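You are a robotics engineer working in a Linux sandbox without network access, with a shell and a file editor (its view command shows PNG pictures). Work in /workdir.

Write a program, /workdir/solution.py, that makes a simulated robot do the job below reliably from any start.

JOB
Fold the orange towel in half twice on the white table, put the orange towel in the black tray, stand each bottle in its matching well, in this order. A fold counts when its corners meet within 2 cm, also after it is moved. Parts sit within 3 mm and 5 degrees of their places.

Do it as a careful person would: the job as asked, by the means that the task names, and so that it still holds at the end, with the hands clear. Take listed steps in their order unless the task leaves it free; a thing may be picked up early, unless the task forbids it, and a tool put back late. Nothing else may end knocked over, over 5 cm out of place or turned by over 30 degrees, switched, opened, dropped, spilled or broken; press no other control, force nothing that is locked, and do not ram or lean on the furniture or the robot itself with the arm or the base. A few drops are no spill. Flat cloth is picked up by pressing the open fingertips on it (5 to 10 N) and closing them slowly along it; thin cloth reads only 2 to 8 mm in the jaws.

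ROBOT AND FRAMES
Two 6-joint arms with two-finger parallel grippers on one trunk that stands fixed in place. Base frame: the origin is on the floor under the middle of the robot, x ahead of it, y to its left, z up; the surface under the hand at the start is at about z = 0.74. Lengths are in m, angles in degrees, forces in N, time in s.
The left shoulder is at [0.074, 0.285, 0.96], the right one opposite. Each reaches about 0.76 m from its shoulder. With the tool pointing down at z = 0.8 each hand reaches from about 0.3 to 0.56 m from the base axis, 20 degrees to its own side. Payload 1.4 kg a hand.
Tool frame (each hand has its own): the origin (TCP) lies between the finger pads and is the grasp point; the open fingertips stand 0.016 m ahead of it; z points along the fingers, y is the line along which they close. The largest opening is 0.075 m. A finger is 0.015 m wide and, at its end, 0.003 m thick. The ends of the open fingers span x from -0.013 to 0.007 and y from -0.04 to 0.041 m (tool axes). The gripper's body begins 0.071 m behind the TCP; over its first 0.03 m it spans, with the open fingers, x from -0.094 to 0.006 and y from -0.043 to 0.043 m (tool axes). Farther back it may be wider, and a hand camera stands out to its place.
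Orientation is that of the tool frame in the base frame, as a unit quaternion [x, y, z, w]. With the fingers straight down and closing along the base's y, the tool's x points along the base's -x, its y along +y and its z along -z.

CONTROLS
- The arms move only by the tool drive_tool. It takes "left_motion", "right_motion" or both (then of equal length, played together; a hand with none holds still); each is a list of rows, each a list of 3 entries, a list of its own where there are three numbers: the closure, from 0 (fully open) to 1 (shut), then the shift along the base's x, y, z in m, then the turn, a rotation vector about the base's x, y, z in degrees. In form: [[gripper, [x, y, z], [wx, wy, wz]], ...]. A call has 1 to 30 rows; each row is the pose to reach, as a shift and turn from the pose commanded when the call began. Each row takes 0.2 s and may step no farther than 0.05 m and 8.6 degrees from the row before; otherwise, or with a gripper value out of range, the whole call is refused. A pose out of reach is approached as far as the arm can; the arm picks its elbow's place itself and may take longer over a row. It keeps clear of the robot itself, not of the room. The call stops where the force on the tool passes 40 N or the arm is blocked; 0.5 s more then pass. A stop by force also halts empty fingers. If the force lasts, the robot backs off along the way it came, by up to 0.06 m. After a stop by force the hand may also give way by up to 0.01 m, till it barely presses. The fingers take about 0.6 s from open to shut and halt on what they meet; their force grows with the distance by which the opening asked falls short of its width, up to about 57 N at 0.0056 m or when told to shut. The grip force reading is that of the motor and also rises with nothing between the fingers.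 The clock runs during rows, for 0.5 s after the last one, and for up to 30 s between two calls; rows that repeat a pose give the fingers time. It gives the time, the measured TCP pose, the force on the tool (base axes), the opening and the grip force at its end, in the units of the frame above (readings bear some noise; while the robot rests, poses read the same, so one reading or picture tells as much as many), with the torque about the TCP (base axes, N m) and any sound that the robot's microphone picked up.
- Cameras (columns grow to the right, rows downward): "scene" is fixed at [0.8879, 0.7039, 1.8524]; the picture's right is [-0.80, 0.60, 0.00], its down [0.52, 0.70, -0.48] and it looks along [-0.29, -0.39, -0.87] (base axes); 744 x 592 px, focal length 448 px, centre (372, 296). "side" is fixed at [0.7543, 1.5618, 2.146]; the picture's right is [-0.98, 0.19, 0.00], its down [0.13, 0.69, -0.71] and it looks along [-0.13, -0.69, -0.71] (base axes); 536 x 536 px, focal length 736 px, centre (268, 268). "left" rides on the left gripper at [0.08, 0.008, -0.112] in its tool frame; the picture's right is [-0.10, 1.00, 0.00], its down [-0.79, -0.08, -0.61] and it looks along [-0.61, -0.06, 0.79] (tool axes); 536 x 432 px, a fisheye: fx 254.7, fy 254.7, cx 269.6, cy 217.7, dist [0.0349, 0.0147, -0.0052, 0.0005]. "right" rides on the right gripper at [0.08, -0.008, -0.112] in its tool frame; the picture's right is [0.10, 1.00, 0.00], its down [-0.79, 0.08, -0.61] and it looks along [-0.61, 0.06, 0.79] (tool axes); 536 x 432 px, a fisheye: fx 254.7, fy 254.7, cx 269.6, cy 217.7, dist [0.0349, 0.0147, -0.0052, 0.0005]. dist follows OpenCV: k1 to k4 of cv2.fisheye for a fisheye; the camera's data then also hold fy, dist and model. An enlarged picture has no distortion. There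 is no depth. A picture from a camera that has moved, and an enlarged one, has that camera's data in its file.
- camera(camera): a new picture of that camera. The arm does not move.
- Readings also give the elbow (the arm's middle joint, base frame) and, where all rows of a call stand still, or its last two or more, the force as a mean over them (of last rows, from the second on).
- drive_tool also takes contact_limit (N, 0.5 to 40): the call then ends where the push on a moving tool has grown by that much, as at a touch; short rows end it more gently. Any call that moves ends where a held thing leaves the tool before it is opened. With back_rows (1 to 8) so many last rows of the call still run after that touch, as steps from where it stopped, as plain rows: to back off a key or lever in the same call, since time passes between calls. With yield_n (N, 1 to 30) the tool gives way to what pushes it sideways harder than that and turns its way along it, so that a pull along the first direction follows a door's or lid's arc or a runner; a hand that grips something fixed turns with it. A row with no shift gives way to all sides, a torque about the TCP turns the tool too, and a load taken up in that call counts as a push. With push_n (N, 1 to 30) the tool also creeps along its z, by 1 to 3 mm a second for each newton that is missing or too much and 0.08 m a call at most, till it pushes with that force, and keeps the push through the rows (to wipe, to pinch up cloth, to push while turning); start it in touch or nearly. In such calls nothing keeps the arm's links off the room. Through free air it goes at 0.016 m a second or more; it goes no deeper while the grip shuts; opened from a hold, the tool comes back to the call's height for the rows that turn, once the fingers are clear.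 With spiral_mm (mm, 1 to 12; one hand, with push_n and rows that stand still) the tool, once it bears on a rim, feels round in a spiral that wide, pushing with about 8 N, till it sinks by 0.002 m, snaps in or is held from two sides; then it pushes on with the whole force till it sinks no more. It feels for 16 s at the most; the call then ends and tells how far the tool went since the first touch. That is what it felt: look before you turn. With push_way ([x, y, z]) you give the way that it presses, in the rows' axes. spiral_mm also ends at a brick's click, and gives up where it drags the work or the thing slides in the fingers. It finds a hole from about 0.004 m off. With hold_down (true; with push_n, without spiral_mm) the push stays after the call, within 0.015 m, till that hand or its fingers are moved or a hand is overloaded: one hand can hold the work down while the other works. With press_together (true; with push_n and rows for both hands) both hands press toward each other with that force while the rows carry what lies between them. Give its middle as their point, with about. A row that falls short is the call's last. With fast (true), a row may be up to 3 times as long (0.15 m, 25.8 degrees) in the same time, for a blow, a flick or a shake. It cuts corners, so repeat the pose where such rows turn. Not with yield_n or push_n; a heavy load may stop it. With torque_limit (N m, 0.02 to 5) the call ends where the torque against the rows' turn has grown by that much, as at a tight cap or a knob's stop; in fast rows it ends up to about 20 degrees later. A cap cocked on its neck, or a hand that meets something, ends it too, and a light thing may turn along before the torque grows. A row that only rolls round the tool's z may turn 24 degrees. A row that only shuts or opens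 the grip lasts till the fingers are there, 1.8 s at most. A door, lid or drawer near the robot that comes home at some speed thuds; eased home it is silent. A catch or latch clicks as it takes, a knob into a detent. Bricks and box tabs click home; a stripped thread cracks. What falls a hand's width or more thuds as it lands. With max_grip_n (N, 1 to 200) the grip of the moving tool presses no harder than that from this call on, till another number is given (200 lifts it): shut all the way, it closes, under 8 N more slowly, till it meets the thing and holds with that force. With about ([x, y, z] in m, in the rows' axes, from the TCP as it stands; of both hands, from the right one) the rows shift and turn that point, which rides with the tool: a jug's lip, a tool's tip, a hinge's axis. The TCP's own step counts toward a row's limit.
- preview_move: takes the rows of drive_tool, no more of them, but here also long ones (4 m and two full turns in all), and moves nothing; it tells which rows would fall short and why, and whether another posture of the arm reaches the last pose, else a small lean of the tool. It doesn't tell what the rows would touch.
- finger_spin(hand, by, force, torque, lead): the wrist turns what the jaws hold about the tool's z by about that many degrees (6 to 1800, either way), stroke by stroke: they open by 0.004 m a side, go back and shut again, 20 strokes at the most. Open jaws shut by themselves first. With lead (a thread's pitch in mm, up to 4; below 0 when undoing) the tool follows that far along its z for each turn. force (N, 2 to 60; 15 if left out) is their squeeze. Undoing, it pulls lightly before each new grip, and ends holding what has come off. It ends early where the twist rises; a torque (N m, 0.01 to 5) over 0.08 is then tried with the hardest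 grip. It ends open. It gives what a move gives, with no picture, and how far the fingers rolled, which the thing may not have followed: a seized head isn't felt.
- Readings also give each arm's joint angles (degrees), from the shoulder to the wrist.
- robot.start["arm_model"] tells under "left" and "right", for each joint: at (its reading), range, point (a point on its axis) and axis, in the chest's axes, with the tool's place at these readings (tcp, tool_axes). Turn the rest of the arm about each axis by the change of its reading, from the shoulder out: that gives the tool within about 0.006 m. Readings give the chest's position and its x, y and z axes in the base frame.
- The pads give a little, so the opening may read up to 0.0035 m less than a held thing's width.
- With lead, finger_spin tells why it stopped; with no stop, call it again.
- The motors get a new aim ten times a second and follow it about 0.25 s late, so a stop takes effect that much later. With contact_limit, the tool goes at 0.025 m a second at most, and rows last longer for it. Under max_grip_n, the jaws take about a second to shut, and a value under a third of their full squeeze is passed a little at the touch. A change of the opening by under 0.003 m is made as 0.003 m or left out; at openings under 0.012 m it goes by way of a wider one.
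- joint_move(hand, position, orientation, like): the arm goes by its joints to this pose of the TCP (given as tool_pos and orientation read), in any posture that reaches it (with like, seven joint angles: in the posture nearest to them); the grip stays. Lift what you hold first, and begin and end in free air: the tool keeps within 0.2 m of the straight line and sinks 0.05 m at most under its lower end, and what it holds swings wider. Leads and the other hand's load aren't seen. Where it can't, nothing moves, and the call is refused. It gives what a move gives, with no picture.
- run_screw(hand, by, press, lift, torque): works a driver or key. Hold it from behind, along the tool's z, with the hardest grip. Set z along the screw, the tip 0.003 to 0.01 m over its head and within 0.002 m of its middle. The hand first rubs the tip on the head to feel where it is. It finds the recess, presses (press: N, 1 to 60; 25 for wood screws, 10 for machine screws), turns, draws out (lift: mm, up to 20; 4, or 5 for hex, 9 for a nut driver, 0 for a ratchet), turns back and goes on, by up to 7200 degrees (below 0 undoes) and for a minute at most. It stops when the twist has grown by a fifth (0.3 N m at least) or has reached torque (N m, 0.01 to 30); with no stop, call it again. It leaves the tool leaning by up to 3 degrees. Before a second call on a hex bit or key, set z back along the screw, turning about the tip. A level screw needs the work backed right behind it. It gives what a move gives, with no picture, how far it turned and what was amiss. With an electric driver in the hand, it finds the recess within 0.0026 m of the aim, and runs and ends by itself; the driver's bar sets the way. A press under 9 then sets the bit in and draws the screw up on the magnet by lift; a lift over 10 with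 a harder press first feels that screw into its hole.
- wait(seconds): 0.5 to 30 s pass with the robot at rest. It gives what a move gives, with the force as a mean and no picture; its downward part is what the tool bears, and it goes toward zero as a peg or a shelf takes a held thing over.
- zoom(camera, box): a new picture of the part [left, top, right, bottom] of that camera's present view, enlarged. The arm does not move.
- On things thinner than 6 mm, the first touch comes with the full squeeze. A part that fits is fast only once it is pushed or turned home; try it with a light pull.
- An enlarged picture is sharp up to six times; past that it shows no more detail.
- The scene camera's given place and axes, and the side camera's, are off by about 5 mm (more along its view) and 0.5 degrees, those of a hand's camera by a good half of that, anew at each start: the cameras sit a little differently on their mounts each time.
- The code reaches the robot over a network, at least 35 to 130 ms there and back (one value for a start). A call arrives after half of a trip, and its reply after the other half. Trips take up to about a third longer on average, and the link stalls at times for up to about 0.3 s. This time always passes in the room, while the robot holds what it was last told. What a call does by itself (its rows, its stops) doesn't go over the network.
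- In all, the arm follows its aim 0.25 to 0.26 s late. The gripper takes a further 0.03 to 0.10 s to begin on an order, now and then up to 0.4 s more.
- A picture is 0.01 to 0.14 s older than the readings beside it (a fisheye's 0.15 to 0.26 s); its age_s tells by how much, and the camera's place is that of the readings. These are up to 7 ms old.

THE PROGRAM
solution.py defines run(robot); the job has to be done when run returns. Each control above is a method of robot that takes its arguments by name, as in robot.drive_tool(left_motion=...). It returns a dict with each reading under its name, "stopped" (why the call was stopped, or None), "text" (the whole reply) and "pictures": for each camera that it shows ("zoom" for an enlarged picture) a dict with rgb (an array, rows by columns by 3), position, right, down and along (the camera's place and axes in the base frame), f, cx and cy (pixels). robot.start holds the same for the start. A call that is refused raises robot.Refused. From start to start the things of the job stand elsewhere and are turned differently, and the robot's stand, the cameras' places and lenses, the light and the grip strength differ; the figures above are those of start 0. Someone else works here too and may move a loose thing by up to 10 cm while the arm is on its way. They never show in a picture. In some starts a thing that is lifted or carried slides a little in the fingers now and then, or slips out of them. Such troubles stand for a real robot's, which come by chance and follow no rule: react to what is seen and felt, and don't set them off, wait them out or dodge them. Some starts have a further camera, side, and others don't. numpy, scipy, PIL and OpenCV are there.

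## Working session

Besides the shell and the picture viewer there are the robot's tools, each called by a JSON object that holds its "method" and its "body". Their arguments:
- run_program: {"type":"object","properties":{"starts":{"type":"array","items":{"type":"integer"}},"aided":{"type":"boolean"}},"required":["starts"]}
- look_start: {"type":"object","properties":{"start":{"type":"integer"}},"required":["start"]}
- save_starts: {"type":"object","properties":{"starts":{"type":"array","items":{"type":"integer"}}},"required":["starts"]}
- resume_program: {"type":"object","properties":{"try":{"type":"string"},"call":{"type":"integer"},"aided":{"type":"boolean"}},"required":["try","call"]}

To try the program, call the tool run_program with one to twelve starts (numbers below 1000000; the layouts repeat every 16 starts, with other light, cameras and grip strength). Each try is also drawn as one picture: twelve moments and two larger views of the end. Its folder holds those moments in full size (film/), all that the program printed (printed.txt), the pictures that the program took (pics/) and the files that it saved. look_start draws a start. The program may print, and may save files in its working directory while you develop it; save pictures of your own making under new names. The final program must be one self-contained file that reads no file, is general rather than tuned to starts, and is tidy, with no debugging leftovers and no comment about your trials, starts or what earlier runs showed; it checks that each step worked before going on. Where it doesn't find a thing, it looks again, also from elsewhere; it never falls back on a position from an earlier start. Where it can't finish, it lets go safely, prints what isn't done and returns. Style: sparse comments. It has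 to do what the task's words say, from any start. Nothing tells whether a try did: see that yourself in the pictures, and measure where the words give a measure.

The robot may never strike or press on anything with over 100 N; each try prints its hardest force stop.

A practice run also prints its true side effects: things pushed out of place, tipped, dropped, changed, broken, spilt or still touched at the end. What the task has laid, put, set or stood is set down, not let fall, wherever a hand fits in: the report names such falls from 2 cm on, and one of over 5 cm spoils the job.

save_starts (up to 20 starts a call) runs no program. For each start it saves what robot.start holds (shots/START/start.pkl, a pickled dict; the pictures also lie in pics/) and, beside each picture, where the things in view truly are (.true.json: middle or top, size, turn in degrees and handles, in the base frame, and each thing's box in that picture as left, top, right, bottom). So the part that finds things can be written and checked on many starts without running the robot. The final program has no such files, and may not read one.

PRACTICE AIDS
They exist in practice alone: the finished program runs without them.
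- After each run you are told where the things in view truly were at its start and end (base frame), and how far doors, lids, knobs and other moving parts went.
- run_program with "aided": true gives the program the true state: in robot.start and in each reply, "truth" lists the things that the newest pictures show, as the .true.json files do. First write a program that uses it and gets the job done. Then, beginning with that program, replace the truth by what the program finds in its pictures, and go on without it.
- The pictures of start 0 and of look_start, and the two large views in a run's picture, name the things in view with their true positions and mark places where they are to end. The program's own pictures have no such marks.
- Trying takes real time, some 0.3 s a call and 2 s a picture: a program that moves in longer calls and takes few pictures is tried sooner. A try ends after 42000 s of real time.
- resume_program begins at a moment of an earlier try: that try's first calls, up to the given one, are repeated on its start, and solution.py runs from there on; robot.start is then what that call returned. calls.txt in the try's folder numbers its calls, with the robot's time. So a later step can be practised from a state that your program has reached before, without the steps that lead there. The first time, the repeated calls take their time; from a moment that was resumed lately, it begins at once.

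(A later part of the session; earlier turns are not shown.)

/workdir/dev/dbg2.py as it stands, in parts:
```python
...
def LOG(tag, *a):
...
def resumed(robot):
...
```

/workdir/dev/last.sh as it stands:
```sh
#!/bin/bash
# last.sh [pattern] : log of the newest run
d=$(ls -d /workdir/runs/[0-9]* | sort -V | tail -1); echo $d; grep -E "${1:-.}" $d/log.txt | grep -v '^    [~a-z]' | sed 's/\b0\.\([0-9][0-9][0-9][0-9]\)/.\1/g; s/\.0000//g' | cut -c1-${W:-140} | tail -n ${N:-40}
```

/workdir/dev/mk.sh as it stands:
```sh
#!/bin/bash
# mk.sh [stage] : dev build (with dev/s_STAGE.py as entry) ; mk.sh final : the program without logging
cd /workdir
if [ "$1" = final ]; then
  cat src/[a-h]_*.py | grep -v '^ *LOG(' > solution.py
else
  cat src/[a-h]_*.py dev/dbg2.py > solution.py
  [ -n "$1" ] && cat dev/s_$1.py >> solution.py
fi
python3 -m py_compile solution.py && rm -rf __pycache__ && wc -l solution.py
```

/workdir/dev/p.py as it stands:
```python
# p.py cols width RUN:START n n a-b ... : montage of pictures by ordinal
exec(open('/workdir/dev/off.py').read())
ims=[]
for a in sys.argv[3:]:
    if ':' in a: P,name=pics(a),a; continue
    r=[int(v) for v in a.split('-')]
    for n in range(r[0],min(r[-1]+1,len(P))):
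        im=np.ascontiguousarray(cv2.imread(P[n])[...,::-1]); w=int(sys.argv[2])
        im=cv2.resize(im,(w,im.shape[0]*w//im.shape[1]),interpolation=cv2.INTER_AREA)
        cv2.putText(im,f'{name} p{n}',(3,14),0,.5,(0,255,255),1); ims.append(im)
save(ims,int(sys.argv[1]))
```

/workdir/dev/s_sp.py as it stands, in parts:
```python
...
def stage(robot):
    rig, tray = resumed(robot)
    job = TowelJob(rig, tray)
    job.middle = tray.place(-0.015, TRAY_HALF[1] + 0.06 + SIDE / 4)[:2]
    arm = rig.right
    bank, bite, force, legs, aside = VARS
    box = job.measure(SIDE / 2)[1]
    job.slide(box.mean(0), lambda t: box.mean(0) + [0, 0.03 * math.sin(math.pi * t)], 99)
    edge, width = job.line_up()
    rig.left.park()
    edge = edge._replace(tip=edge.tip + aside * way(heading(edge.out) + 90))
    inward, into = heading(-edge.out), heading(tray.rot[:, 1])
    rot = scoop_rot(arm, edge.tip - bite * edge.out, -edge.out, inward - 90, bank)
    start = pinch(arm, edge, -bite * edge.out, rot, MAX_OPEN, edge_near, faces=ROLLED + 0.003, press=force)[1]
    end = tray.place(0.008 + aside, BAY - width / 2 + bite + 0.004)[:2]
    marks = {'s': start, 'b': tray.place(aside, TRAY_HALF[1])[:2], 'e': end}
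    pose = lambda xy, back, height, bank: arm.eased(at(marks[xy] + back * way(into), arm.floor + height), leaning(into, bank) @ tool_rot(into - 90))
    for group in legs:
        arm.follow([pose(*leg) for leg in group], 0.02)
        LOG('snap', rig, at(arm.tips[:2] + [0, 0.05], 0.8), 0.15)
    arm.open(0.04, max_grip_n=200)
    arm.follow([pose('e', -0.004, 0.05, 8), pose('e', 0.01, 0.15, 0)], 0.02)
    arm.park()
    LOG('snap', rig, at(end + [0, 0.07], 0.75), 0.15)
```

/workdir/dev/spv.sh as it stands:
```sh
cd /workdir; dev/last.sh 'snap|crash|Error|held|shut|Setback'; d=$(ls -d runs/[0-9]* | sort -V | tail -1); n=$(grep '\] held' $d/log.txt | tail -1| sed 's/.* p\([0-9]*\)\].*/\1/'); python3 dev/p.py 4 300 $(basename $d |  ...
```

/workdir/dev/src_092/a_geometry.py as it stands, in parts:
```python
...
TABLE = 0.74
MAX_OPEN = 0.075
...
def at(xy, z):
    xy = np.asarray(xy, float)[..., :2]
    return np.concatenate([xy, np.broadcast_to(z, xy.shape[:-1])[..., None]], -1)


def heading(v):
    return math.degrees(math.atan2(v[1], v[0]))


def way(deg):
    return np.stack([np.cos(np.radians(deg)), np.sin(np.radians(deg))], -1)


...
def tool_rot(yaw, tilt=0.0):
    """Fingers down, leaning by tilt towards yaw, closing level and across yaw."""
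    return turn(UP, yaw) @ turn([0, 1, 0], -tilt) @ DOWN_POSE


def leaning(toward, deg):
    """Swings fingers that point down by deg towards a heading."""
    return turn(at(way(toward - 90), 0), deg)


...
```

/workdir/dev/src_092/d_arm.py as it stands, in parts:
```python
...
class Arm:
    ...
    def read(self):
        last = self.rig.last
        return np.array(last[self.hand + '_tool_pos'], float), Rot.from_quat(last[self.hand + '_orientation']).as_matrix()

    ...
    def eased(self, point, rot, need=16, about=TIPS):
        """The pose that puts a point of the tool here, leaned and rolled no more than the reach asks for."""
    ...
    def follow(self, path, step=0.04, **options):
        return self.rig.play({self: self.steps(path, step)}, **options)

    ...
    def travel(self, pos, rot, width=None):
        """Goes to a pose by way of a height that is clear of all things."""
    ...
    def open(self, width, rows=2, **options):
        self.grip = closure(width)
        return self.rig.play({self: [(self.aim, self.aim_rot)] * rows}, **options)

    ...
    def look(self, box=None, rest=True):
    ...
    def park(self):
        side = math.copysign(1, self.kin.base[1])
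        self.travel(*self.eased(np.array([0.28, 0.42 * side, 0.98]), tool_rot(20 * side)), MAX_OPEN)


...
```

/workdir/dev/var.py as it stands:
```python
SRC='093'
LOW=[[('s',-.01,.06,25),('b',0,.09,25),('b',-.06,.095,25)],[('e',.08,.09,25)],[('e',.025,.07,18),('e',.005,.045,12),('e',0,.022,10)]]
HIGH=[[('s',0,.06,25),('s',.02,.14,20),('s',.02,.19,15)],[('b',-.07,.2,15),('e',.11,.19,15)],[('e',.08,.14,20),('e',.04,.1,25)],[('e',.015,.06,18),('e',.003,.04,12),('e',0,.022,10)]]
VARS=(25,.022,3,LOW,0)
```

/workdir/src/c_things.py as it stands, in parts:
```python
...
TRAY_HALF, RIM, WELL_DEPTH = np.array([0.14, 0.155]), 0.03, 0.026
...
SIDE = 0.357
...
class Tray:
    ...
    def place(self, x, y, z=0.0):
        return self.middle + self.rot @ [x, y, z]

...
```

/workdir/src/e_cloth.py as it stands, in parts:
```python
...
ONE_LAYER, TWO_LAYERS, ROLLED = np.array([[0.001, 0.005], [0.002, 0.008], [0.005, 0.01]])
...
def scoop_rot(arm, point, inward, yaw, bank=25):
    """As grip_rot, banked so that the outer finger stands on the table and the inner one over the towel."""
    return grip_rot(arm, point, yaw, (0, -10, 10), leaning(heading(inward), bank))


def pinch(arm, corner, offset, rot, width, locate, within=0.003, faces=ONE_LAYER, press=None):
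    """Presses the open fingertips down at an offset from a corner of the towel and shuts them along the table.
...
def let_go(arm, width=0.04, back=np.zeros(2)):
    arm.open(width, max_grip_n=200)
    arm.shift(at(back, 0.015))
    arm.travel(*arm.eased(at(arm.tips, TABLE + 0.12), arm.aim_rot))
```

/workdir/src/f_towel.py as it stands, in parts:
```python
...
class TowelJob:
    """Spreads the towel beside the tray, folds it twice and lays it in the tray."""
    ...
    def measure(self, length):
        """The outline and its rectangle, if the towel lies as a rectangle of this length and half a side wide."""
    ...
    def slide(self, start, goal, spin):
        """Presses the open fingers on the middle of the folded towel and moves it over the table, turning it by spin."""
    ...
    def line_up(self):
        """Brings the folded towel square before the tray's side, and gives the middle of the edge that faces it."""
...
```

{"method": "resume_program", "body": {"try": "093_start0", "call": 328, "aided": true}}

```text
start 0: the program ran to its end; ended at 519 s after 40 calls; force stops 0; side effects: none; picture: runs/100_start0/film.png
truly, at the start (base frame, m): orange towel middle [0.423, 0.229, 0.76], its own corners [[0.398, 0.278, 0.743], [0.293, 0.218, 0.743], [0.557, 0.095, 0.746], [0.434, 0.325, 0.747]], 35% lying open; white table top [0.55, 0.065, 0.74], turned -90.0 degrees; black tray top [0.37, -0.158, 0.744], turned -90.0 degrees; glaze bottle middle [0.266, -0.332, 0.795], turned 4.0 degrees; polish bottle middle [0.383, -0.345, 0.795], turned -53.0 degrees; sealant bottle middle [0.661, -0.224, 0.79], turned -32.0 degrees; compound bottle middle [0.274, -0.435, 0.79], turned 103.0 degrees; wax bottle middle [0.682, -0.352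, 0.785], turned -171.0 degrees; black tray middle [0.37, -0.125, 0.755], turned -90.0 degrees
truly, at the end (base frame, m): orange towel middle [0.368, -0.162, 0.756], its own corners [[0.276, -0.101, 0.766], [0.278, -0.076, 0.759], [0.282, -0.076, 0.752], [0.279, -0.08, 0.747]], 26% lying open; white table top [0.55, 0.065, 0.74], turned -90.0 degrees; black tray top [0.37, -0.158, 0.744], turned -90.0 degrees; glaze bottle middle [0.266, -0.332, 0.795], turned 4.0 degrees; polish bottle middle [0.383, -0.345, 0.795], turned -53.0 degrees; sealant bottle middle [0.661, -0.224, 0.79], turned -32.0 degrees; compound bottle middle [0.274, -0.435, 0.79], turned 103.0 degrees; wax bottle middle [0.682, -0.352, 0.785], turned -171.0 degrees; black tray middle [0.37, -0.125, 0.755], turned -90.0 degrees
```

```bash
bash /workdir/dev/spv.sh; /workdir/dev/last.sh oblong
```

```text
/workdir/runs/100_start0
[7 p3] snap ALL 15 (438 257 743) ((11 -6 4) (5 2 11) (-3 -2 18))
[18 p6] snap ALL 16 (261 254 743) ((5 11 4) (-2 4 11) (1 -5 18))
[28 p8] shut right [ 5.5 11.   9.1] (-.8000 -2.1000 5.7000)
[29 p8] held right .0080
[31 p9] snap ALL 23 (269 86 743) ((5 11 3) (-2 8 11) (1 -12 22))
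[33 p10] snap ALL 25 (277 -53 747) ((3 4 5) (-1 4 11) (-3 -20 19))
[35 p11] snap ALL 25 (279 -81 747) ((3 4 5) (-1 4 12) (-3 -20 18))
[39 p12] snap ALL 26 (279 -80 747) ((3 4 5) (-1 4 12) (-3 -21 19))
/workdir/runs/100_start0
[6 p2] oblong (.1871 .1909) .9454 90
[17 p5] oblong (.1852 .1862) .9536 91.8980
```

View /tmp/m.png

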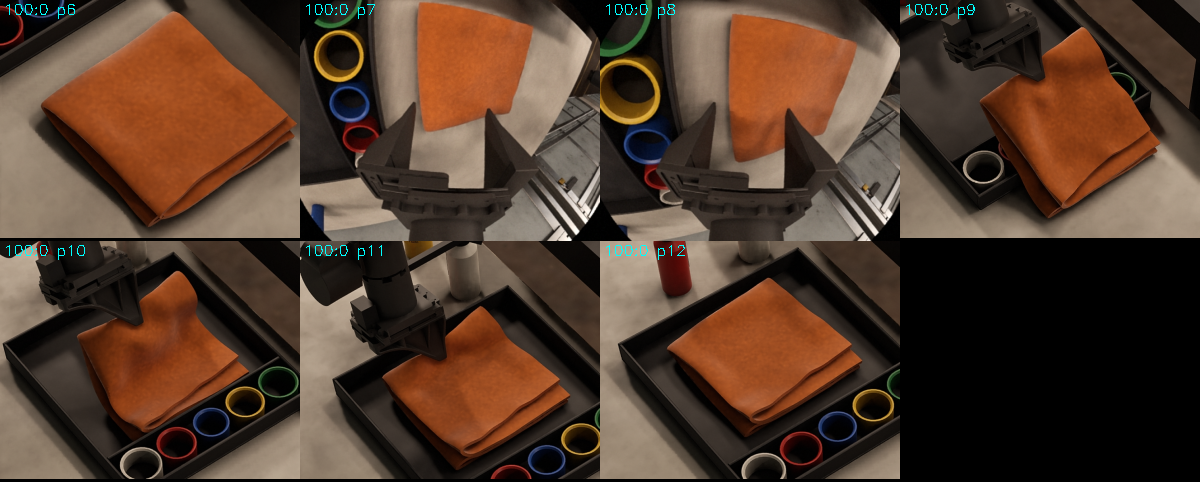

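```bash
cd /workdir && python3 - <<'E'
s=open('dev/s_sp.py').read()
s=s.replace("    box = job.measure(SIDE / 2)[1]\n    job.slide(box.mean(0), lambda t: box.mean(0) + [0, 0.03 * math.sin(math.pi * t)], 99)\n","")
s=s.replace("    edge, width = job.line_up()\n    rig.left.park()\n","    edge, width = job.line_up()\n    rig.left.park()\n")
open('dev/s_sp.py','w').write(s)
E
cat >> dev/var.py <<'E'
FLAT=[[('s',-.01,.045,35),('b',0,.06,45)],[('b',-.04,.055,50)],[('b',-.08,.05,50)],[('b',-.12,.05,50)],[('e',.09,.05,45)],[('e',.05,.05,35)],[('e',.02,.05,22),('e',.005,.04,12),('e',0,.022,10)]]
VARS=(25,.022,3,FLAT,0)
E
dev/mk.sh sp
```

```text
2054 solution.py
```

{"method": "resume_program", "body": {"try": "093_start0", "call": 328, "aided": true}}

```text
start 0: the program ran to its end; ended at 504 s after 37 calls; force stops 0; side effects: none; picture: runs/101_start0/film.png
truly, at the start (base frame, m): orange towel middle [0.423, 0.229, 0.76], its own corners [[0.398, 0.278, 0.743], [0.293, 0.218, 0.743], [0.557, 0.095, 0.746], [0.434, 0.325, 0.747]], 35% lying open; white table top [0.55, 0.065, 0.74], turned -90.0 degrees; black tray top [0.37, -0.158, 0.744], turned -90.0 degrees; glaze bottle middle [0.266, -0.332, 0.795], turned 4.0 degrees; polish bottle middle [0.383, -0.345, 0.795], turned -53.0 degrees; sealant bottle middle [0.661, -0.224, 0.79], turned -32.0 degrees; compound bottle middle [0.274, -0.435, 0.79], turned 103.0 degrees; wax bottle middle [0.682, -0.352, 0.785], turned -171.0 degrees; black tray middle [0.37, -0.125, 0.755], turned -90.0 degrees
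truly, at the end (base frame, m): orange towel middle [0.377, -0.163, 0.756], its own corners [[0.455, -0.084, 0.765], [0.467, -0.085, 0.756], [0.468, -0.089, 0.747], [0.445, -0.053, 0.748]], 27% lying open; white table top [0.55, 0.065, 0.74], turned -90.0 degrees; black tray top [0.37, -0.158, 0.744], turned -90.0 degrees; glaze bottle middle [0.266, -0.332, 0.795], turned 4.0 degrees; polish bottle middle [0.383, -0.345, 0.795], turned -53.0 degrees; sealant bottle middle [0.661, -0.224, 0.79], turned -32.0 degrees; compound bottle middle [0.274, -0.435, 0.79], turned 103.0 degrees; wax bottle middle [0.682, -0.352, 0.785], turned -171.0 degrees; black tray middle [0.37, -0.125, 0.755], turned -90.0 degrees
```

```bash
sed -i 's/\$((n-2))-/$((n+1))-/' /workdir/dev/spv.sh; bash /workdir/dev/spv.sh
```

```text
/workdir/runs/101_start0
[7 p3] snap ALL 15 (438 257 743) ((11 -6 4) (5 2 11) (-3 -2 18))
[17 p5] shut right [ 1.9 14.2  8.7] (.9000 -.2000 7.3000)
[18 p5] held right .0080
[20 p6] snap ALL 15 (445 158 743) ((10 -6 4) (5 1 12) (-4 -2 18))
[22 p7] snap ALL 14 (445 128 743) ((11 -9 5) (6 -4 11) (-3 -8 18))
[24 p8] snap ALL 39 (440 110 743) ((19 -34 2) (16 -30 9) (7 -30 21))
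[26 p9] snap ALL 36 (435 76 743) ((22 -28 29) (21 -26 38) (11 -30 47))
[28 p10] snap ALL 43 (441 27 773) ((21 -38 3) (20 -38 12) (10 -41 20))
[30 p11] snap ALL 27 (464 -48 761) ((-2 2 11) (-14 2 21) (-22 15 30))
[32 p12] snap ALL 43 (468 -89 747) ((-23 36 1) (-1 3 9) (-13 5 18))
[36 p13] snap ALL 43 (468 -89 747) ((-23 36 1) (-1 4 9) (-13 5 18))
```

View /tmp/m.png

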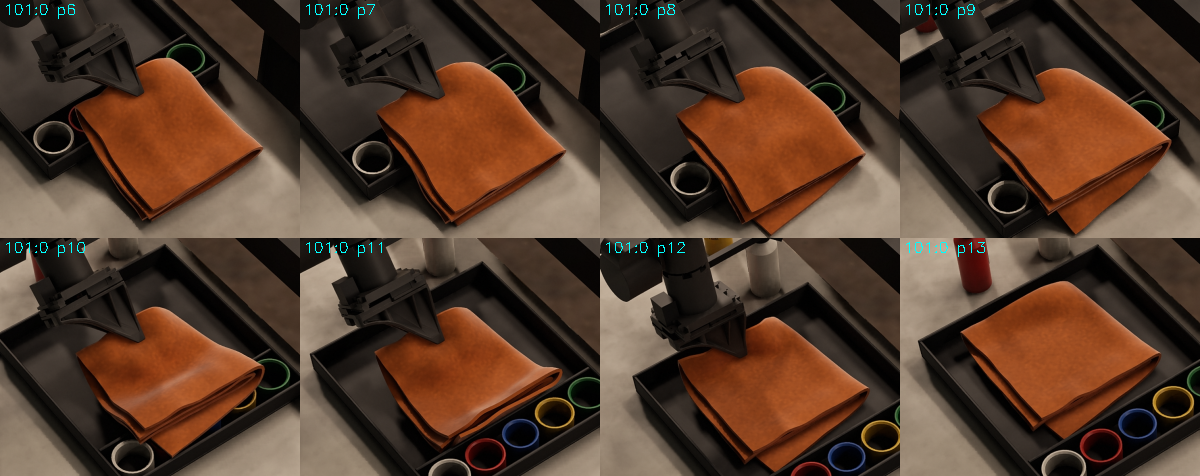

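```bash
cd /workdir && cat > dev/s_sq.py <<'E'
exec(open('/workdir/dev/var.py').read())


def stage(robot):
    rig, tray = resumed(robot)
    job = TowelJob(rig, tray)
    job.middle = tray.place(-0.015, TRAY_HALF[1] + 0.06 + SIDE / 4)[:2]
    arm, left = rig.right, rig.left
    for bank, bite, force in VARS:
        LOG('stage', bank, bite, force)
        edge, width = job.line_up()
        left.travel(*left.eased(at(edge.tip + [0.1, 0.09], TABLE + 0.2), tool_rot(0)))
        left.park()
        inward = heading(-edge.out)
        rot = scoop_rot(arm, edge.tip - bite * edge.out, -edge.out, inward - 90, bank)
        try:
            start = pinch(arm, edge, -bite * edge.out, rot, MAX_OPEN, edge_near, faces=ROLLED + 0.003, press=force)[1]
        except Setback as s:
            LOG('setback', s)
            let_go(arm)
            continue
        pose = lambda back, height, bank: arm.eased(at(start + back * way(inward), arm.floor + height), leaning(inward, bank) @ tool_rot(inward - 90))
        arm.follow([pose(0.01, 0.07, bank)], 0.02)
        arm.look([200, 150, 340, 263])
        LOG('snap', rig, at(start + [0.03, 0.02], 0.77), 0.09)
        arm.follow([pose(0, 0.03, bank), pose(0, 0.015, bank / 2)], 0.02)
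        arm.open(0.06, max_grip_n=200)
        arm.follow([pose(0, 0.05, bank / 2), pose(0, 0.15, 0)], 0.02)
        arm.park()
E
echo "VARS=[(25,.022,3),(42,.02,3),(12,.032,8),(0,.045,9)]" >> dev/var.py; dev/mk.sh sq
```

```text
2058 solution.py
```

{"method": "resume_program", "body": {"try": "093_start0", "call": 328, "aided": true}}

```text
start 0: the program ran to its end; ended at 661 s after 138 calls; force stops 0; side effects: none; picture: runs/102_start0/film.png
truly, at the start (base frame, m): orange towel middle [0.423, 0.229, 0.76], its own corners [[0.398, 0.278, 0.743], [0.293, 0.218, 0.743], [0.557, 0.095, 0.746], [0.434, 0.325, 0.747]], 35% lying open; white table top [0.55, 0.065, 0.74], turned -90.0 degrees; black tray top [0.37, -0.158, 0.744], turned -90.0 degrees; glaze bottle middle [0.266, -0.332, 0.795], turned 4.0 degrees; polish bottle middle [0.383, -0.345, 0.795], turned -53.0 degrees; sealant bottle middle [0.661, -0.224, 0.79], turned -32.0 degrees; compound bottle middle [0.274, -0.435, 0.79], turned 103.0 degrees; wax bottle middle [0.682, -0.352, 0.785], turned -171.0 degrees; black tray middle [0.37, -0.125, 0.755], turned -90.0 degrees
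truly, at the end (base frame, m): orange towel middle [0.362, 0.152, 0.754], its own corners [[0.437, 0.233, 0.761], [0.448, 0.236, 0.754], [0.451, 0.228, 0.748], [0.44, 0.235, 0.743]], 27% lying open; white table top [0.55, 0.065, 0.74], turned -90.0 degrees; black tray top [0.37, -0.158, 0.744], turned -90.0 degrees; glaze bottle middle [0.266, -0.332, 0.795], turned 4.0 degrees; polish bottle middle [0.383, -0.345, 0.795], turned -53.0 degrees; sealant bottle middle [0.661, -0.224, 0.79], turned -32.0 degrees; compound bottle middle [0.274, -0.435, 0.79], turned 103.0 degrees; wax bottle middle [0.682, -0.352, 0.785], turned -171.0 degrees; black tray middle [0.37, -0.125, 0.755], turned -90.0 degrees
```

```bash
cd /workdir && dev/last.sh 'stage|snap|crash|Error|held|etback'; d=$(ls -d runs/[0-9]* | sort -V | tail -1); python3 dev/p.py 4 380 $(basename $d | sed 's/_start/:/') $(grep '\] held' $d/log.txt | sed 's/.* p\([0-9]*\)\].*/\1/' | awk '{print $1+1; print $1+2}')
```

```text
/workdir/runs/102_start0
[0 p0] stage 25 .0220 3
[7 p3] snap ALL 15 (438 257 743) ((11 -6 4) (5 2 11) (-3 -2 18))
[19 p5] held right .0085
[23 p7] snap ALL 15 (436 243 743) ((11 -6 4) (5 3 11) (-3 -1 18))
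[27 p7] stage 42 .0200 3
[34 p10] snap ALL 16 (435 254 743) ((11 -5 4) (5 3 11) (-4 -1 18))
[46 p12] held right .0095
[50 p14] snap ALL 16 (432 242 743) ((11 -5 4) (5 3 11) (-4 1 18))
[54 p14] stage 12 .0320 8
[61 p17] snap ALL 16 (430 254 743) ((11 -4 4) (5 3 11) (-4 0 18))
[72 p20] snap ALL 16 (446 252 743) ((10 -7 4) (5 2 11) (-4 0 18))
[85 p22] held right .0140
[89 p24] snap ALL 17 (443 233 743) ((11 -6 4) (6 3 11) (-5 1 18))
[93 p24] stage 0 .0450 9
[100 p27] snap ALL 17 (444 242 743) ((10 -4 3) (6 4 11) (-6 2 18))
[111 p30] snap ALL 16 (439 249 743) ((11 -4 3) (7 4 11) (-4 2 18))
[129 p33] held right .0135
[133 p35] snap ALL 16 (441 226 743) ((10 -8 5) (7 0 9) (-4 0 17))
```

View /tmp/m.png

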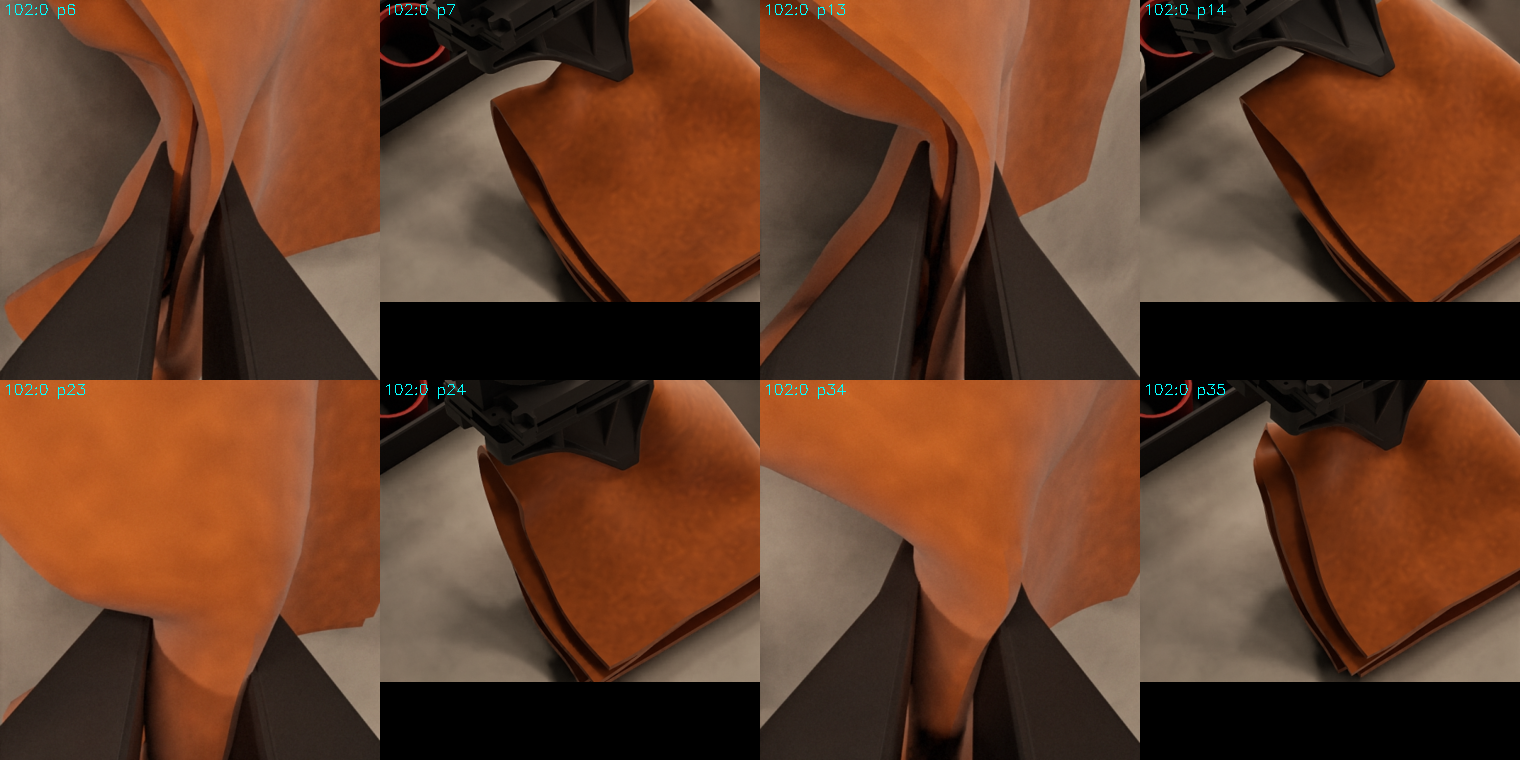

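```bash
cd /workdir && cat >> dev/var.py <<'E'
MID=[[('s',0,.06,0),('s',0,.115,0)],[('e',-.015,.115,0)],[('e',-.012,.085,0)],[('e',-.005,.05,0)],[('e',0,.014,0)]]
VARS=(0,.095,9,MID,0.015)
E
sed -i "s/arm.open(0.04, max_grip_n=200)/arm.open(0.075, 4, max_grip_n=200)/; s/pose('e', -0.004, 0.05, 8)/pose('e', 0, 0.05, 0)/" dev/s_sp.py; dev/mk.sh sp
```

```text
2054 solution.py
```

{"method": "resume_program", "body": {"try": "093_start0", "call": 328, "aided": true}}

```text
start 0: the program ran to its end; ended at 516 s after 44 calls; force stops 0; side effects: none; picture: runs/103_start0/film.png
truly, at the start (base frame, m): orange towel middle [0.423, 0.229, 0.76], its own corners [[0.398, 0.278, 0.743], [0.293, 0.218, 0.743], [0.557, 0.095, 0.746], [0.434, 0.325, 0.747]], 35% lying open; white table top [0.55, 0.065, 0.74], turned -90.0 degrees; black tray top [0.37, -0.158, 0.744], turned -90.0 degrees; glaze bottle middle [0.266, -0.332, 0.795], turned 4.0 degrees; polish bottle middle [0.383, -0.345, 0.795], turned -53.0 degrees; sealant bottle middle [0.661, -0.224, 0.79], turned -32.0 degrees; compound bottle middle [0.274, -0.435, 0.79], turned 103.0 degrees; wax bottle middle [0.682, -0.352, 0.785], turned -171.0 degrees; black tray middle [0.37, -0.125, 0.755], turned -90.0 degrees
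truly, at the end (base frame, m): orange towel middle [0.374, -0.171, 0.771], its own corners [[0.461, -0.096, 0.747], [0.424, -0.145, 0.747], [0.419, -0.164, 0.747], [0.381, -0.173, 0.749]], 20% lying open; white table top [0.55, 0.065, 0.74], turned -90.0 degrees; black tray top [0.37, -0.158, 0.744], turned -90.0 degrees; glaze bottle middle [0.266, -0.332, 0.795], turned 4.0 degrees; polish bottle middle [0.383, -0.345, 0.795], turned -53.0 degrees; sealant bottle middle [0.661, -0.224, 0.79], turned -32.0 degrees; compound bottle middle [0.274, -0.435, 0.79], turned 103.0 degrees; wax bottle middle [0.682, -0.352, 0.785], turned -171.0 degrees; black tray middle [0.37, -0.125, 0.755], turned -90.0 degrees
```

```bash
sed -i 's/p.py 4 300/p.py 3 340/' /workdir/dev/spv.sh; bash /workdir/dev/spv.sh
```

```text
/workdir/runs/103_start0
[7 p3] snap ALL 15 (438 257 743) ((11 -6 4) (5 2 11) (-3 -2 18))
[28 p7] shut right [5.3 7.4 6. ] (-1.3000 -1.5000 6.4000)
[29 p7] held right .0150
[31 p8] snap ALL 33 (390 205 743) ((29 -15 12) (27 1 19) (17 8 42))
[33 p9] snap ALL 39 (384 -145 747) ((37 5 9) (36 15 16) (32 20 39))
[35 p10] snap ALL 38 (419 -133 747) ((2 -11 0) (-36 -12 0) (-4 3 15))
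[37 p11] snap ALL 64 (420 -91 747) ((0 -41 0) (2 -52 0) (-36 -53 4))
[39 p12] snap ALL 87 (424 -143 746) ((13 65 1) (-2 9 1) (-42 -3 1))
[43 p13] snap (419 -164 747) (-38 -9 2) (424 -145 747) (37 49 0)
```

View /tmp/m.png

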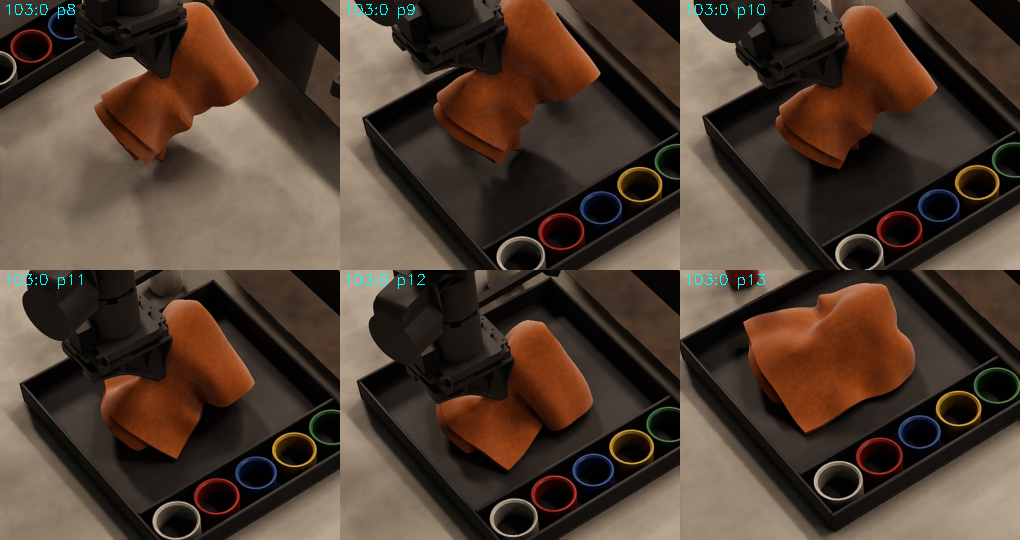

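```bash
cd /workdir && cat >> dev/var.py <<'E'
RID=[[('s',-.01,.05,10),('b',0,.085,20)],[('b',-.05,.09,20)],[('b',-.09,.085,20)],[('e',.06,.08,20)],[('e',.025,.06,12),('e',.005,.035,5),('e',0,.016,0)]]
VARS=(0,.048,9,RID,0.015)
E
dev/mk.sh sp
```

```text
2054 solution.py
```

{"method": "resume_program", "body": {"try": "093_start0", "call": 328, "aided": true}}

```text
start 0: the program ran to its end; ended at 518 s after 44 calls; force stops 0; side effects: none; picture: runs/104_start0/film.png
truly, at the start (base frame, m): orange towel middle [0.423, 0.229, 0.76], its own corners [[0.398, 0.278, 0.743], [0.293, 0.218, 0.743], [0.557, 0.095, 0.746], [0.434, 0.325, 0.747]], 35% lying open; white table top [0.55, 0.065, 0.74], turned -90.0 degrees; black tray top [0.37, -0.158, 0.744], turned -90.0 degrees; glaze bottle middle [0.266, -0.332, 0.795], turned 4.0 degrees; polish bottle middle [0.383, -0.345, 0.795], turned -53.0 degrees; sealant bottle middle [0.661, -0.224, 0.79], turned -32.0 degrees; compound bottle middle [0.274, -0.435, 0.79], turned 103.0 degrees; wax bottle middle [0.682, -0.352, 0.785], turned -171.0 degrees; black tray middle [0.37, -0.125, 0.755], turned -90.0 degrees
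truly, at the end (base frame, m): orange towel middle [0.377, -0.156, 0.761], its own corners [[0.447, -0.084, 0.765], [0.454, -0.082, 0.758], [0.446, -0.079, 0.753], [0.383, -0.033, 0.797]], 27% lying open; white table top [0.55, 0.065, 0.74], turned -90.0 degrees; black tray top [0.37, -0.158, 0.744], turned -90.0 degrees; glaze bottle middle [0.266, -0.332, 0.795], turned 4.0 degrees; polish bottle middle [0.383, -0.345, 0.795], turned -53.0 degrees; sealant bottle middle [0.661, -0.224, 0.79], turned -32.0 degrees; compound bottle middle [0.274, -0.435, 0.79], turned 103.0 degrees; wax bottle middle [0.682, -0.352, 0.785], turned -171.0 degrees; black tray middle [0.37, -0.125, 0.755], turned -90.0 degrees
```

```bash
bash /workdir/dev/spv.sh
```

```text
/workdir/runs/104_start0
[7 p3] snap ALL 15 (438 257 743) ((11 -6 4) (5 2 11) (-3 -2 18))
[28 p7] shut right [ 4.3 13.   2.2] (-.6000 -1 4.2000)
[29 p7] held right .0115
[31 p8] snap ALL 79 (403 171 743) ((41 -68 5) (36 -61 9) (28 -62 17))
[33 p9] snap ALL 93 (379 145 743) ((53 -71 9) (58 -73 15) (49 -74 23))
[35 p10] snap (439 41 785) (-8 -5 8) (375 110 743) (57 -64 33)
[37 p11] snap ALL 94 (444 -61 757) ((8 -3 5) (0 -4 11) (-56 66 16))
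[39 p12] snap ALL 86 (446 -79 753) ((8 -3 5) (1 -6 12) (-63 46 44))
[43 p13] snap ALL 86 (446 -79 753) ((8 -3 5) (1 -5 12) (-63 46 44))
```

```bash
cd /workdir; ls; ls src dev; wc -l src/*.py; cat dev/mk.sh
```

```text
dev
pics
runs
shots
solution.py
src
start0
dev:
b.sh
base.py
batch.sh
crop.py
dbg.py
dbg2.py
e1.py
e10.py
e11.py
e12.py
e13.py
e14.py
e15.py
e16.py
e2.py
e3.py
e4.py
e5.py
e6.py
e7.py
e8.py
e9.py
fl.py
last.sh
lg.sh
mk.sh
mont.py
off.py
old_f_towel_045.py
p.py
pl.py
pulls.py
r.sh
s2.py
s_b2.py
s_bite.py
s_bot.py
s_d2.py
s_d3.py
s_d4.py
s_dr.py
s_f1.py
s_f2.py
s_f3.py
s_f4.py
s_fl.py
s_fl0.py
s_g2.py
s_h1.py
s_hang.py
s_ir.py
s_jam.py
s_kin.py
s_l1.py
s_level.py
s_rep.py
s_rot.py
s_rub.py
s_sc.py
s_sp.py
s_sq.py
s_st.py
s_tb.py
s_tw.py
s_un.py
s_var.py
s_vw.py
see.py
sn.sh
snaps.sh
spv.sh
src_064
src_076
src_078
src_083
src_092
starts
sub.py
sum.py
t6.sh
t_cam.py
t_kin.py
t_kin2.py
t_kin3.py
t_kin4.py
t_plan.py
t_ring.py
t_ring2.py
t_shape.py
t_top.py
tail.sh
tip.py
top.py
truths.py
var.py
x_new.py

src:
a_geometry.py
b_view.py
c_things.py
d_arm.py
e_cloth.py
f_towel.py
g_bottles.py
h_run.py
    95 src/a_geometry.py
   126 src/b_view.py
   223 src/c_things.py
   311 src/d_arm.py
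   211 src/e_cloth.py
   426 src/f_towel.py
   400 src/g_bottles.py
    56 src/h_run.py
  1848 total
#!/bin/bash
# mk.sh [stage] : dev build (with dev/s_STAGE.py as entry) ; mk.sh final : the program without logging
cd /workdir
if [ "$1" = final ]; then
  cat src/[a-h]_*.py | grep -v '^ *LOG(' > solution.py
else
  cat src/[a-h]_*.py dev/dbg2.py > solution.py
  [ -n "$1" ] && cat dev/s_$1.py >> solution.py
fi
python3 -m py_compile solution.py && rm -rf __pycache__ && wc -l solution.py
```

```bash
cd /workdir; cat src/a_*.py src/b_*.py
```

```text
"""Folds a towel twice, lays it in the tray and stands the bottles in their wells."""
import contextlib
import copy
import functools
import itertools
import math
from collections import namedtuple

import cv2
import numpy as np
from scipy.optimize import least_squares
from scipy.spatial.transform import Rotation as Rot

TABLE = 0.74
MAX_OPEN = 0.075
UP = np.array([0.0, 0.0, 1.0])
DOWN_POSE = np.diag([-1.0, 1.0, -1.0])
TIPS = np.array([0.0, 0.0, 0.016])
TIP_HALF = 0.0035
PLATE = np.array([0.163, 0.44, 0.885])
CAMERA = np.array([0.08, 0.0, -0.112])
FINGER = np.array([[0.004, 0, 0.016], [0.004, 0.003, 0.016], [-0.003, 0, 0.016], [0.006, 0.025, -0.05],
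                   [0.006, 0.025, -0.065], [0.006, 0, -0.065], [-0.07, 0, -0.065]])


class Setback(Exception):
    """A step did not work out and has to be begun anew."""


def unit(v):
    v = np.asarray(v, float)
    return v / (np.linalg.norm(v, axis=-1, keepdims=True) + 1e-12)


def dist(a, b):
    return float(np.linalg.norm(np.asarray(a, float) - np.asarray(b, float)))


def at(xy, z):
    xy = np.asarray(xy, float)[..., :2]
    return np.concatenate([xy, np.broadcast_to(z, xy.shape[:-1])[..., None]], -1)


def heading(v):
    return math.degrees(math.atan2(v[1], v[0]))


def way(deg):
    return np.stack([np.cos(np.radians(deg)), np.sin(np.radians(deg))], -1)


def wrap(deg, period=360.0):
    return (deg + period / 2) % period - period / 2


def turn(axis, deg):
    return cv2.Rodrigues(unit(axis) * math.radians(deg))[0]


def swing(a, b):
    """The least turn that takes one direction into another."""
    return turn(np.cross(a, b), math.degrees(math.atan2(np.linalg.norm(np.cross(a, b)), np.dot(a, b))))


def angle(r0, r1):
    return math.degrees(math.acos(np.clip((np.trace(r0.T @ r1) - 1) / 2, -1, 1)))


def lattice(low, high, cell):
    return np.stack(np.meshgrid(*(np.arange(a, b, cell) for a, b in zip(low, high))), -1)


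def ramp(x, zero, one):
    return np.clip((x - zero) / (one - zero), 0, 1)


def tool_rot(yaw, tilt=0.0):
    """Fingers down, leaning by tilt towards yaw, closing level and across yaw."""
    return turn(UP, yaw) @ turn([0, 1, 0], -tilt) @ DOWN_POSE


def leaning(toward, deg):
    """Swings fingers that point down by deg towards a heading."""
    return turn(at(way(toward - 90), 0), deg)


def plate_gap(points):
    """Distance of points from the plate that carries the arms."""
    return np.max([points[..., 0] - PLATE[0], np.abs(points[..., 1]) - PLATE[1], points[..., 2] - PLATE[2], 0.83 - points[..., 2]], 0)


def closure(width):
    return float(np.clip(1 - width / MAX_OPEN, 0, 1))


HUES = {'orange': (19, 11, 0.42), 'red': (358, 12, 0.38), 'yellow': (44, 13, 0.4), 'green': (125, 45, 0.26), 'blue': (220, 30, 0.3)}


def balance(rgb):
    """Colour of white in a picture, from its brighter, pale pixels."""
    p = rgb.reshape(-1, 3)[::5].astype(float)
    top = p.max(1)
    p = p[(p.min(1) > 0.55 * top) & (top < 250)]
    level = p.mean(1)
    return np.median(p[level >= np.percentile(level, 60)], 0)


class View:
    """A picture with its camera."""

    def __init__(self, pic, white):
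        self.pos = np.array(pic['position'], float)
        self.rot = Rot.from_matrix(np.array([pic['right'], pic['down'], pic['along']], float).T).as_matrix()
        self.f, self.c = float(pic['f']), np.array([pic['cx'], pic['cy']], float) - 0.5
        self.k = np.array(pic['dist'], float) if pic.get('model') == 'fisheye' else None
        self.rgb = cv2.GaussianBlur((pic['rgb'] / white).astype(np.float32), (0, 0), 0.7 if self.k is not None else 1.2)
        self.hsv = cv2.cvtColor(self.rgb, cv2.COLOR_RGB2HSV)
        rows, cols = self.rgb.shape[:2]
        self.clear = np.zeros((rows, cols), np.uint8)
        self.clear[2:-2, 2:-2] = 1
        if self.k is not None:
            self.clear[np.linalg.norm(lattice((0, 0), (cols, rows), 1) - self.c, axis=-1) > 1.08 * self.f] = 0
        self.field = self.clear.copy()

    def _bent(self, t):
        k = self.k
        return t * (1 + t * t * (k[0] + t * t * (k[1] + t * t * (k[2] + t * t * k[3]))))

    def project(self, points):
        p = (np.asarray(points, float) - self.pos) @ self.rot
        if self.k is None:
            return self.c + self.f * p[..., :2] / np.maximum(p[..., 2:], 1e-2)
        r = np.hypot(p[..., :1], p[..., 1:2]) + 1e-12
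        return self.c + self.f * p[..., :2] / r * self._bent(np.minimum(np.arctan2(r, p[..., 2:]), 1.7))

    def hide(self, points, rim=0.02):
        """Marks the hull of these points as covered."""
        hull = cv2.convexHull(self.project(points).round().astype(np.int32))
        cv2.fillConvexPoly(self.clear, hull, 0)
        cv2.polylines(self.clear, [hull], True, 0, max(1, int(2 * rim * self.f)))

    def anew(self, bare=False):
        """The same picture with a mask of its own; a bare one has nothing marked as covered."""
        view = copy.copy(self)
        view.clear = (self.field if bare else self.clear).copy()
        return view

    def pick(self, image, pixels):
        u = np.asarray(pixels, np.float32)
        flat = u.reshape(-1, u.shape[-2], 2)
        out = cv2.remap(image.astype(np.float32), flat[..., 0], flat[..., 1], cv2.INTER_LINEAR)
        return out.reshape(u.shape[:-1] + image.shape[2:])

    def sample(self, image, points):
        return self.pick(image, self.project(points))

    def tint(self, name):
        """How well each pixel matches a colour, from 0 to 1."""
        hue, colour, light = np.moveaxis(self.hsv, -1, 0)
        if name == 'black':
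            return ramp(light, 0.42, 0.28) * ramp(colour * light, 0.16, 0.1)
        if name == 'white':
            return ramp(light, 0.3, 0.45) * ramp(colour, 0.36, 0.24)
        middle, span, vivid = HUES[name]
        return ramp(np.abs(wrap(hue - middle)), span + 2, span - 2) * ramp(colour, vivid - 0.08, vivid + 0.08) * ramp(light, 0.08, 0.16)

    def match(self, parts, places, least=0.7):
        """Score of a pattern at each place; a part is (weight, image, points as seen from the place)."""
        score = 0.0
        for weight, image, points in parts:
            u = self.project(places[..., None, :] + points)
            seen = self.pick(self.clear, u)
            score = score + weight * (self.pick(image, u) * seen).sum(-1) / np.maximum(seen.sum(-1), least * seen.shape[-1])
        return score

    def fit(self, outline, spread):
        """Parameters that lay a model's lines on the picture's edges, and the share that found an edge.

        outline(parameters) lists (points, sign): the left of the line is brighter (1), darker (-1) or just other (0).
        """
        spread = np.asarray(spread, float)
        logs = np.log(self.rgb + 0.08)
        draws = np.random.default_rng(0).standard_normal((900, len(spread)))

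        def trace(z):
            lines = [(self.project(points), sign) for points, sign in outline(z * spread)]
            return (np.concatenate([(u[1:] + u[:-1]) / 2 for u, _ in lines]),
                    np.concatenate([unit(np.diff(u, axis=0)) @ [[0, -1], [1, 0]] for u, _ in lines]),
                    np.concatenate([[sign] * (len(u) - 1) for u, sign in lines]))

        z, width = np.zeros(len(spread)), 1.2
        pixel = max(1.0, self.f / 450)
        for _ in range(2):
            u, normal, sign = trace(z)
            slope = np.stack([((trace(z + 0.05 * e)[0] - u) * normal).sum(1) / 0.05 for e in np.eye(len(z))]) / pixel
            seen = self.pick(self.clear, u) > 0.99
            if seen.sum() < 10:
                return z * spread, 0.0
            u, normal, sign, slope = u[seen], normal[seen], sign[seen], slope[:, seen]
            reach = int(np.clip(2.5 * width * np.linalg.norm(slope, axis=0).max(), 6, 45))
            ticks = np.arange(-reach, reach + 0.1, 0.5)
            line = u[:, None] + pixel * ticks[:, None] * normal[:, None]
            step = pixel * normal[:, None]
            ahead, behind = self.pick(logs, line + step), self.pick(logs, line - step)
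            change = np.where(sign[:, None] == 0, np.linalg.norm(ahead - behind, axis=-1),
                              sign[:, None] * (ahead.max(-1) - behind.max(-1)))
            edges = np.maximum(change, 0) / (np.abs(change) + 0.2) * self.pick(self.clear, line)
            mean, scatter = z.copy(), np.eye(len(z)) * width
            for _ in range(7):
                tries = mean + draws @ scatter
                shifts = (tries - z) @ slope
                blur = max(0.4, 0.3 * shifts.std(0).mean())
                soft = (edges[:, None] * np.exp(-0.5 * ((ticks[:, None] - ticks) / blur) ** 2)).max(-1)
                found = soft[np.arange(len(u)), np.clip(np.round(2 * (shifts + reach)).astype(int), 0, len(ticks) - 1)]
                best = np.argsort(0.5 * (tries ** 2).sum(1) - 100 * found.mean(1))[:40]
                mean = tries[best].mean(0)
                scatter = 1.3 * np.linalg.cholesky(np.cov(tries[best].T).reshape(len(z), -1) + 1e-6 * np.eye(len(z))).T
            z, width = mean, 0.5
        return z * spread, float((found[best[0]] > 0.25).mean())
```

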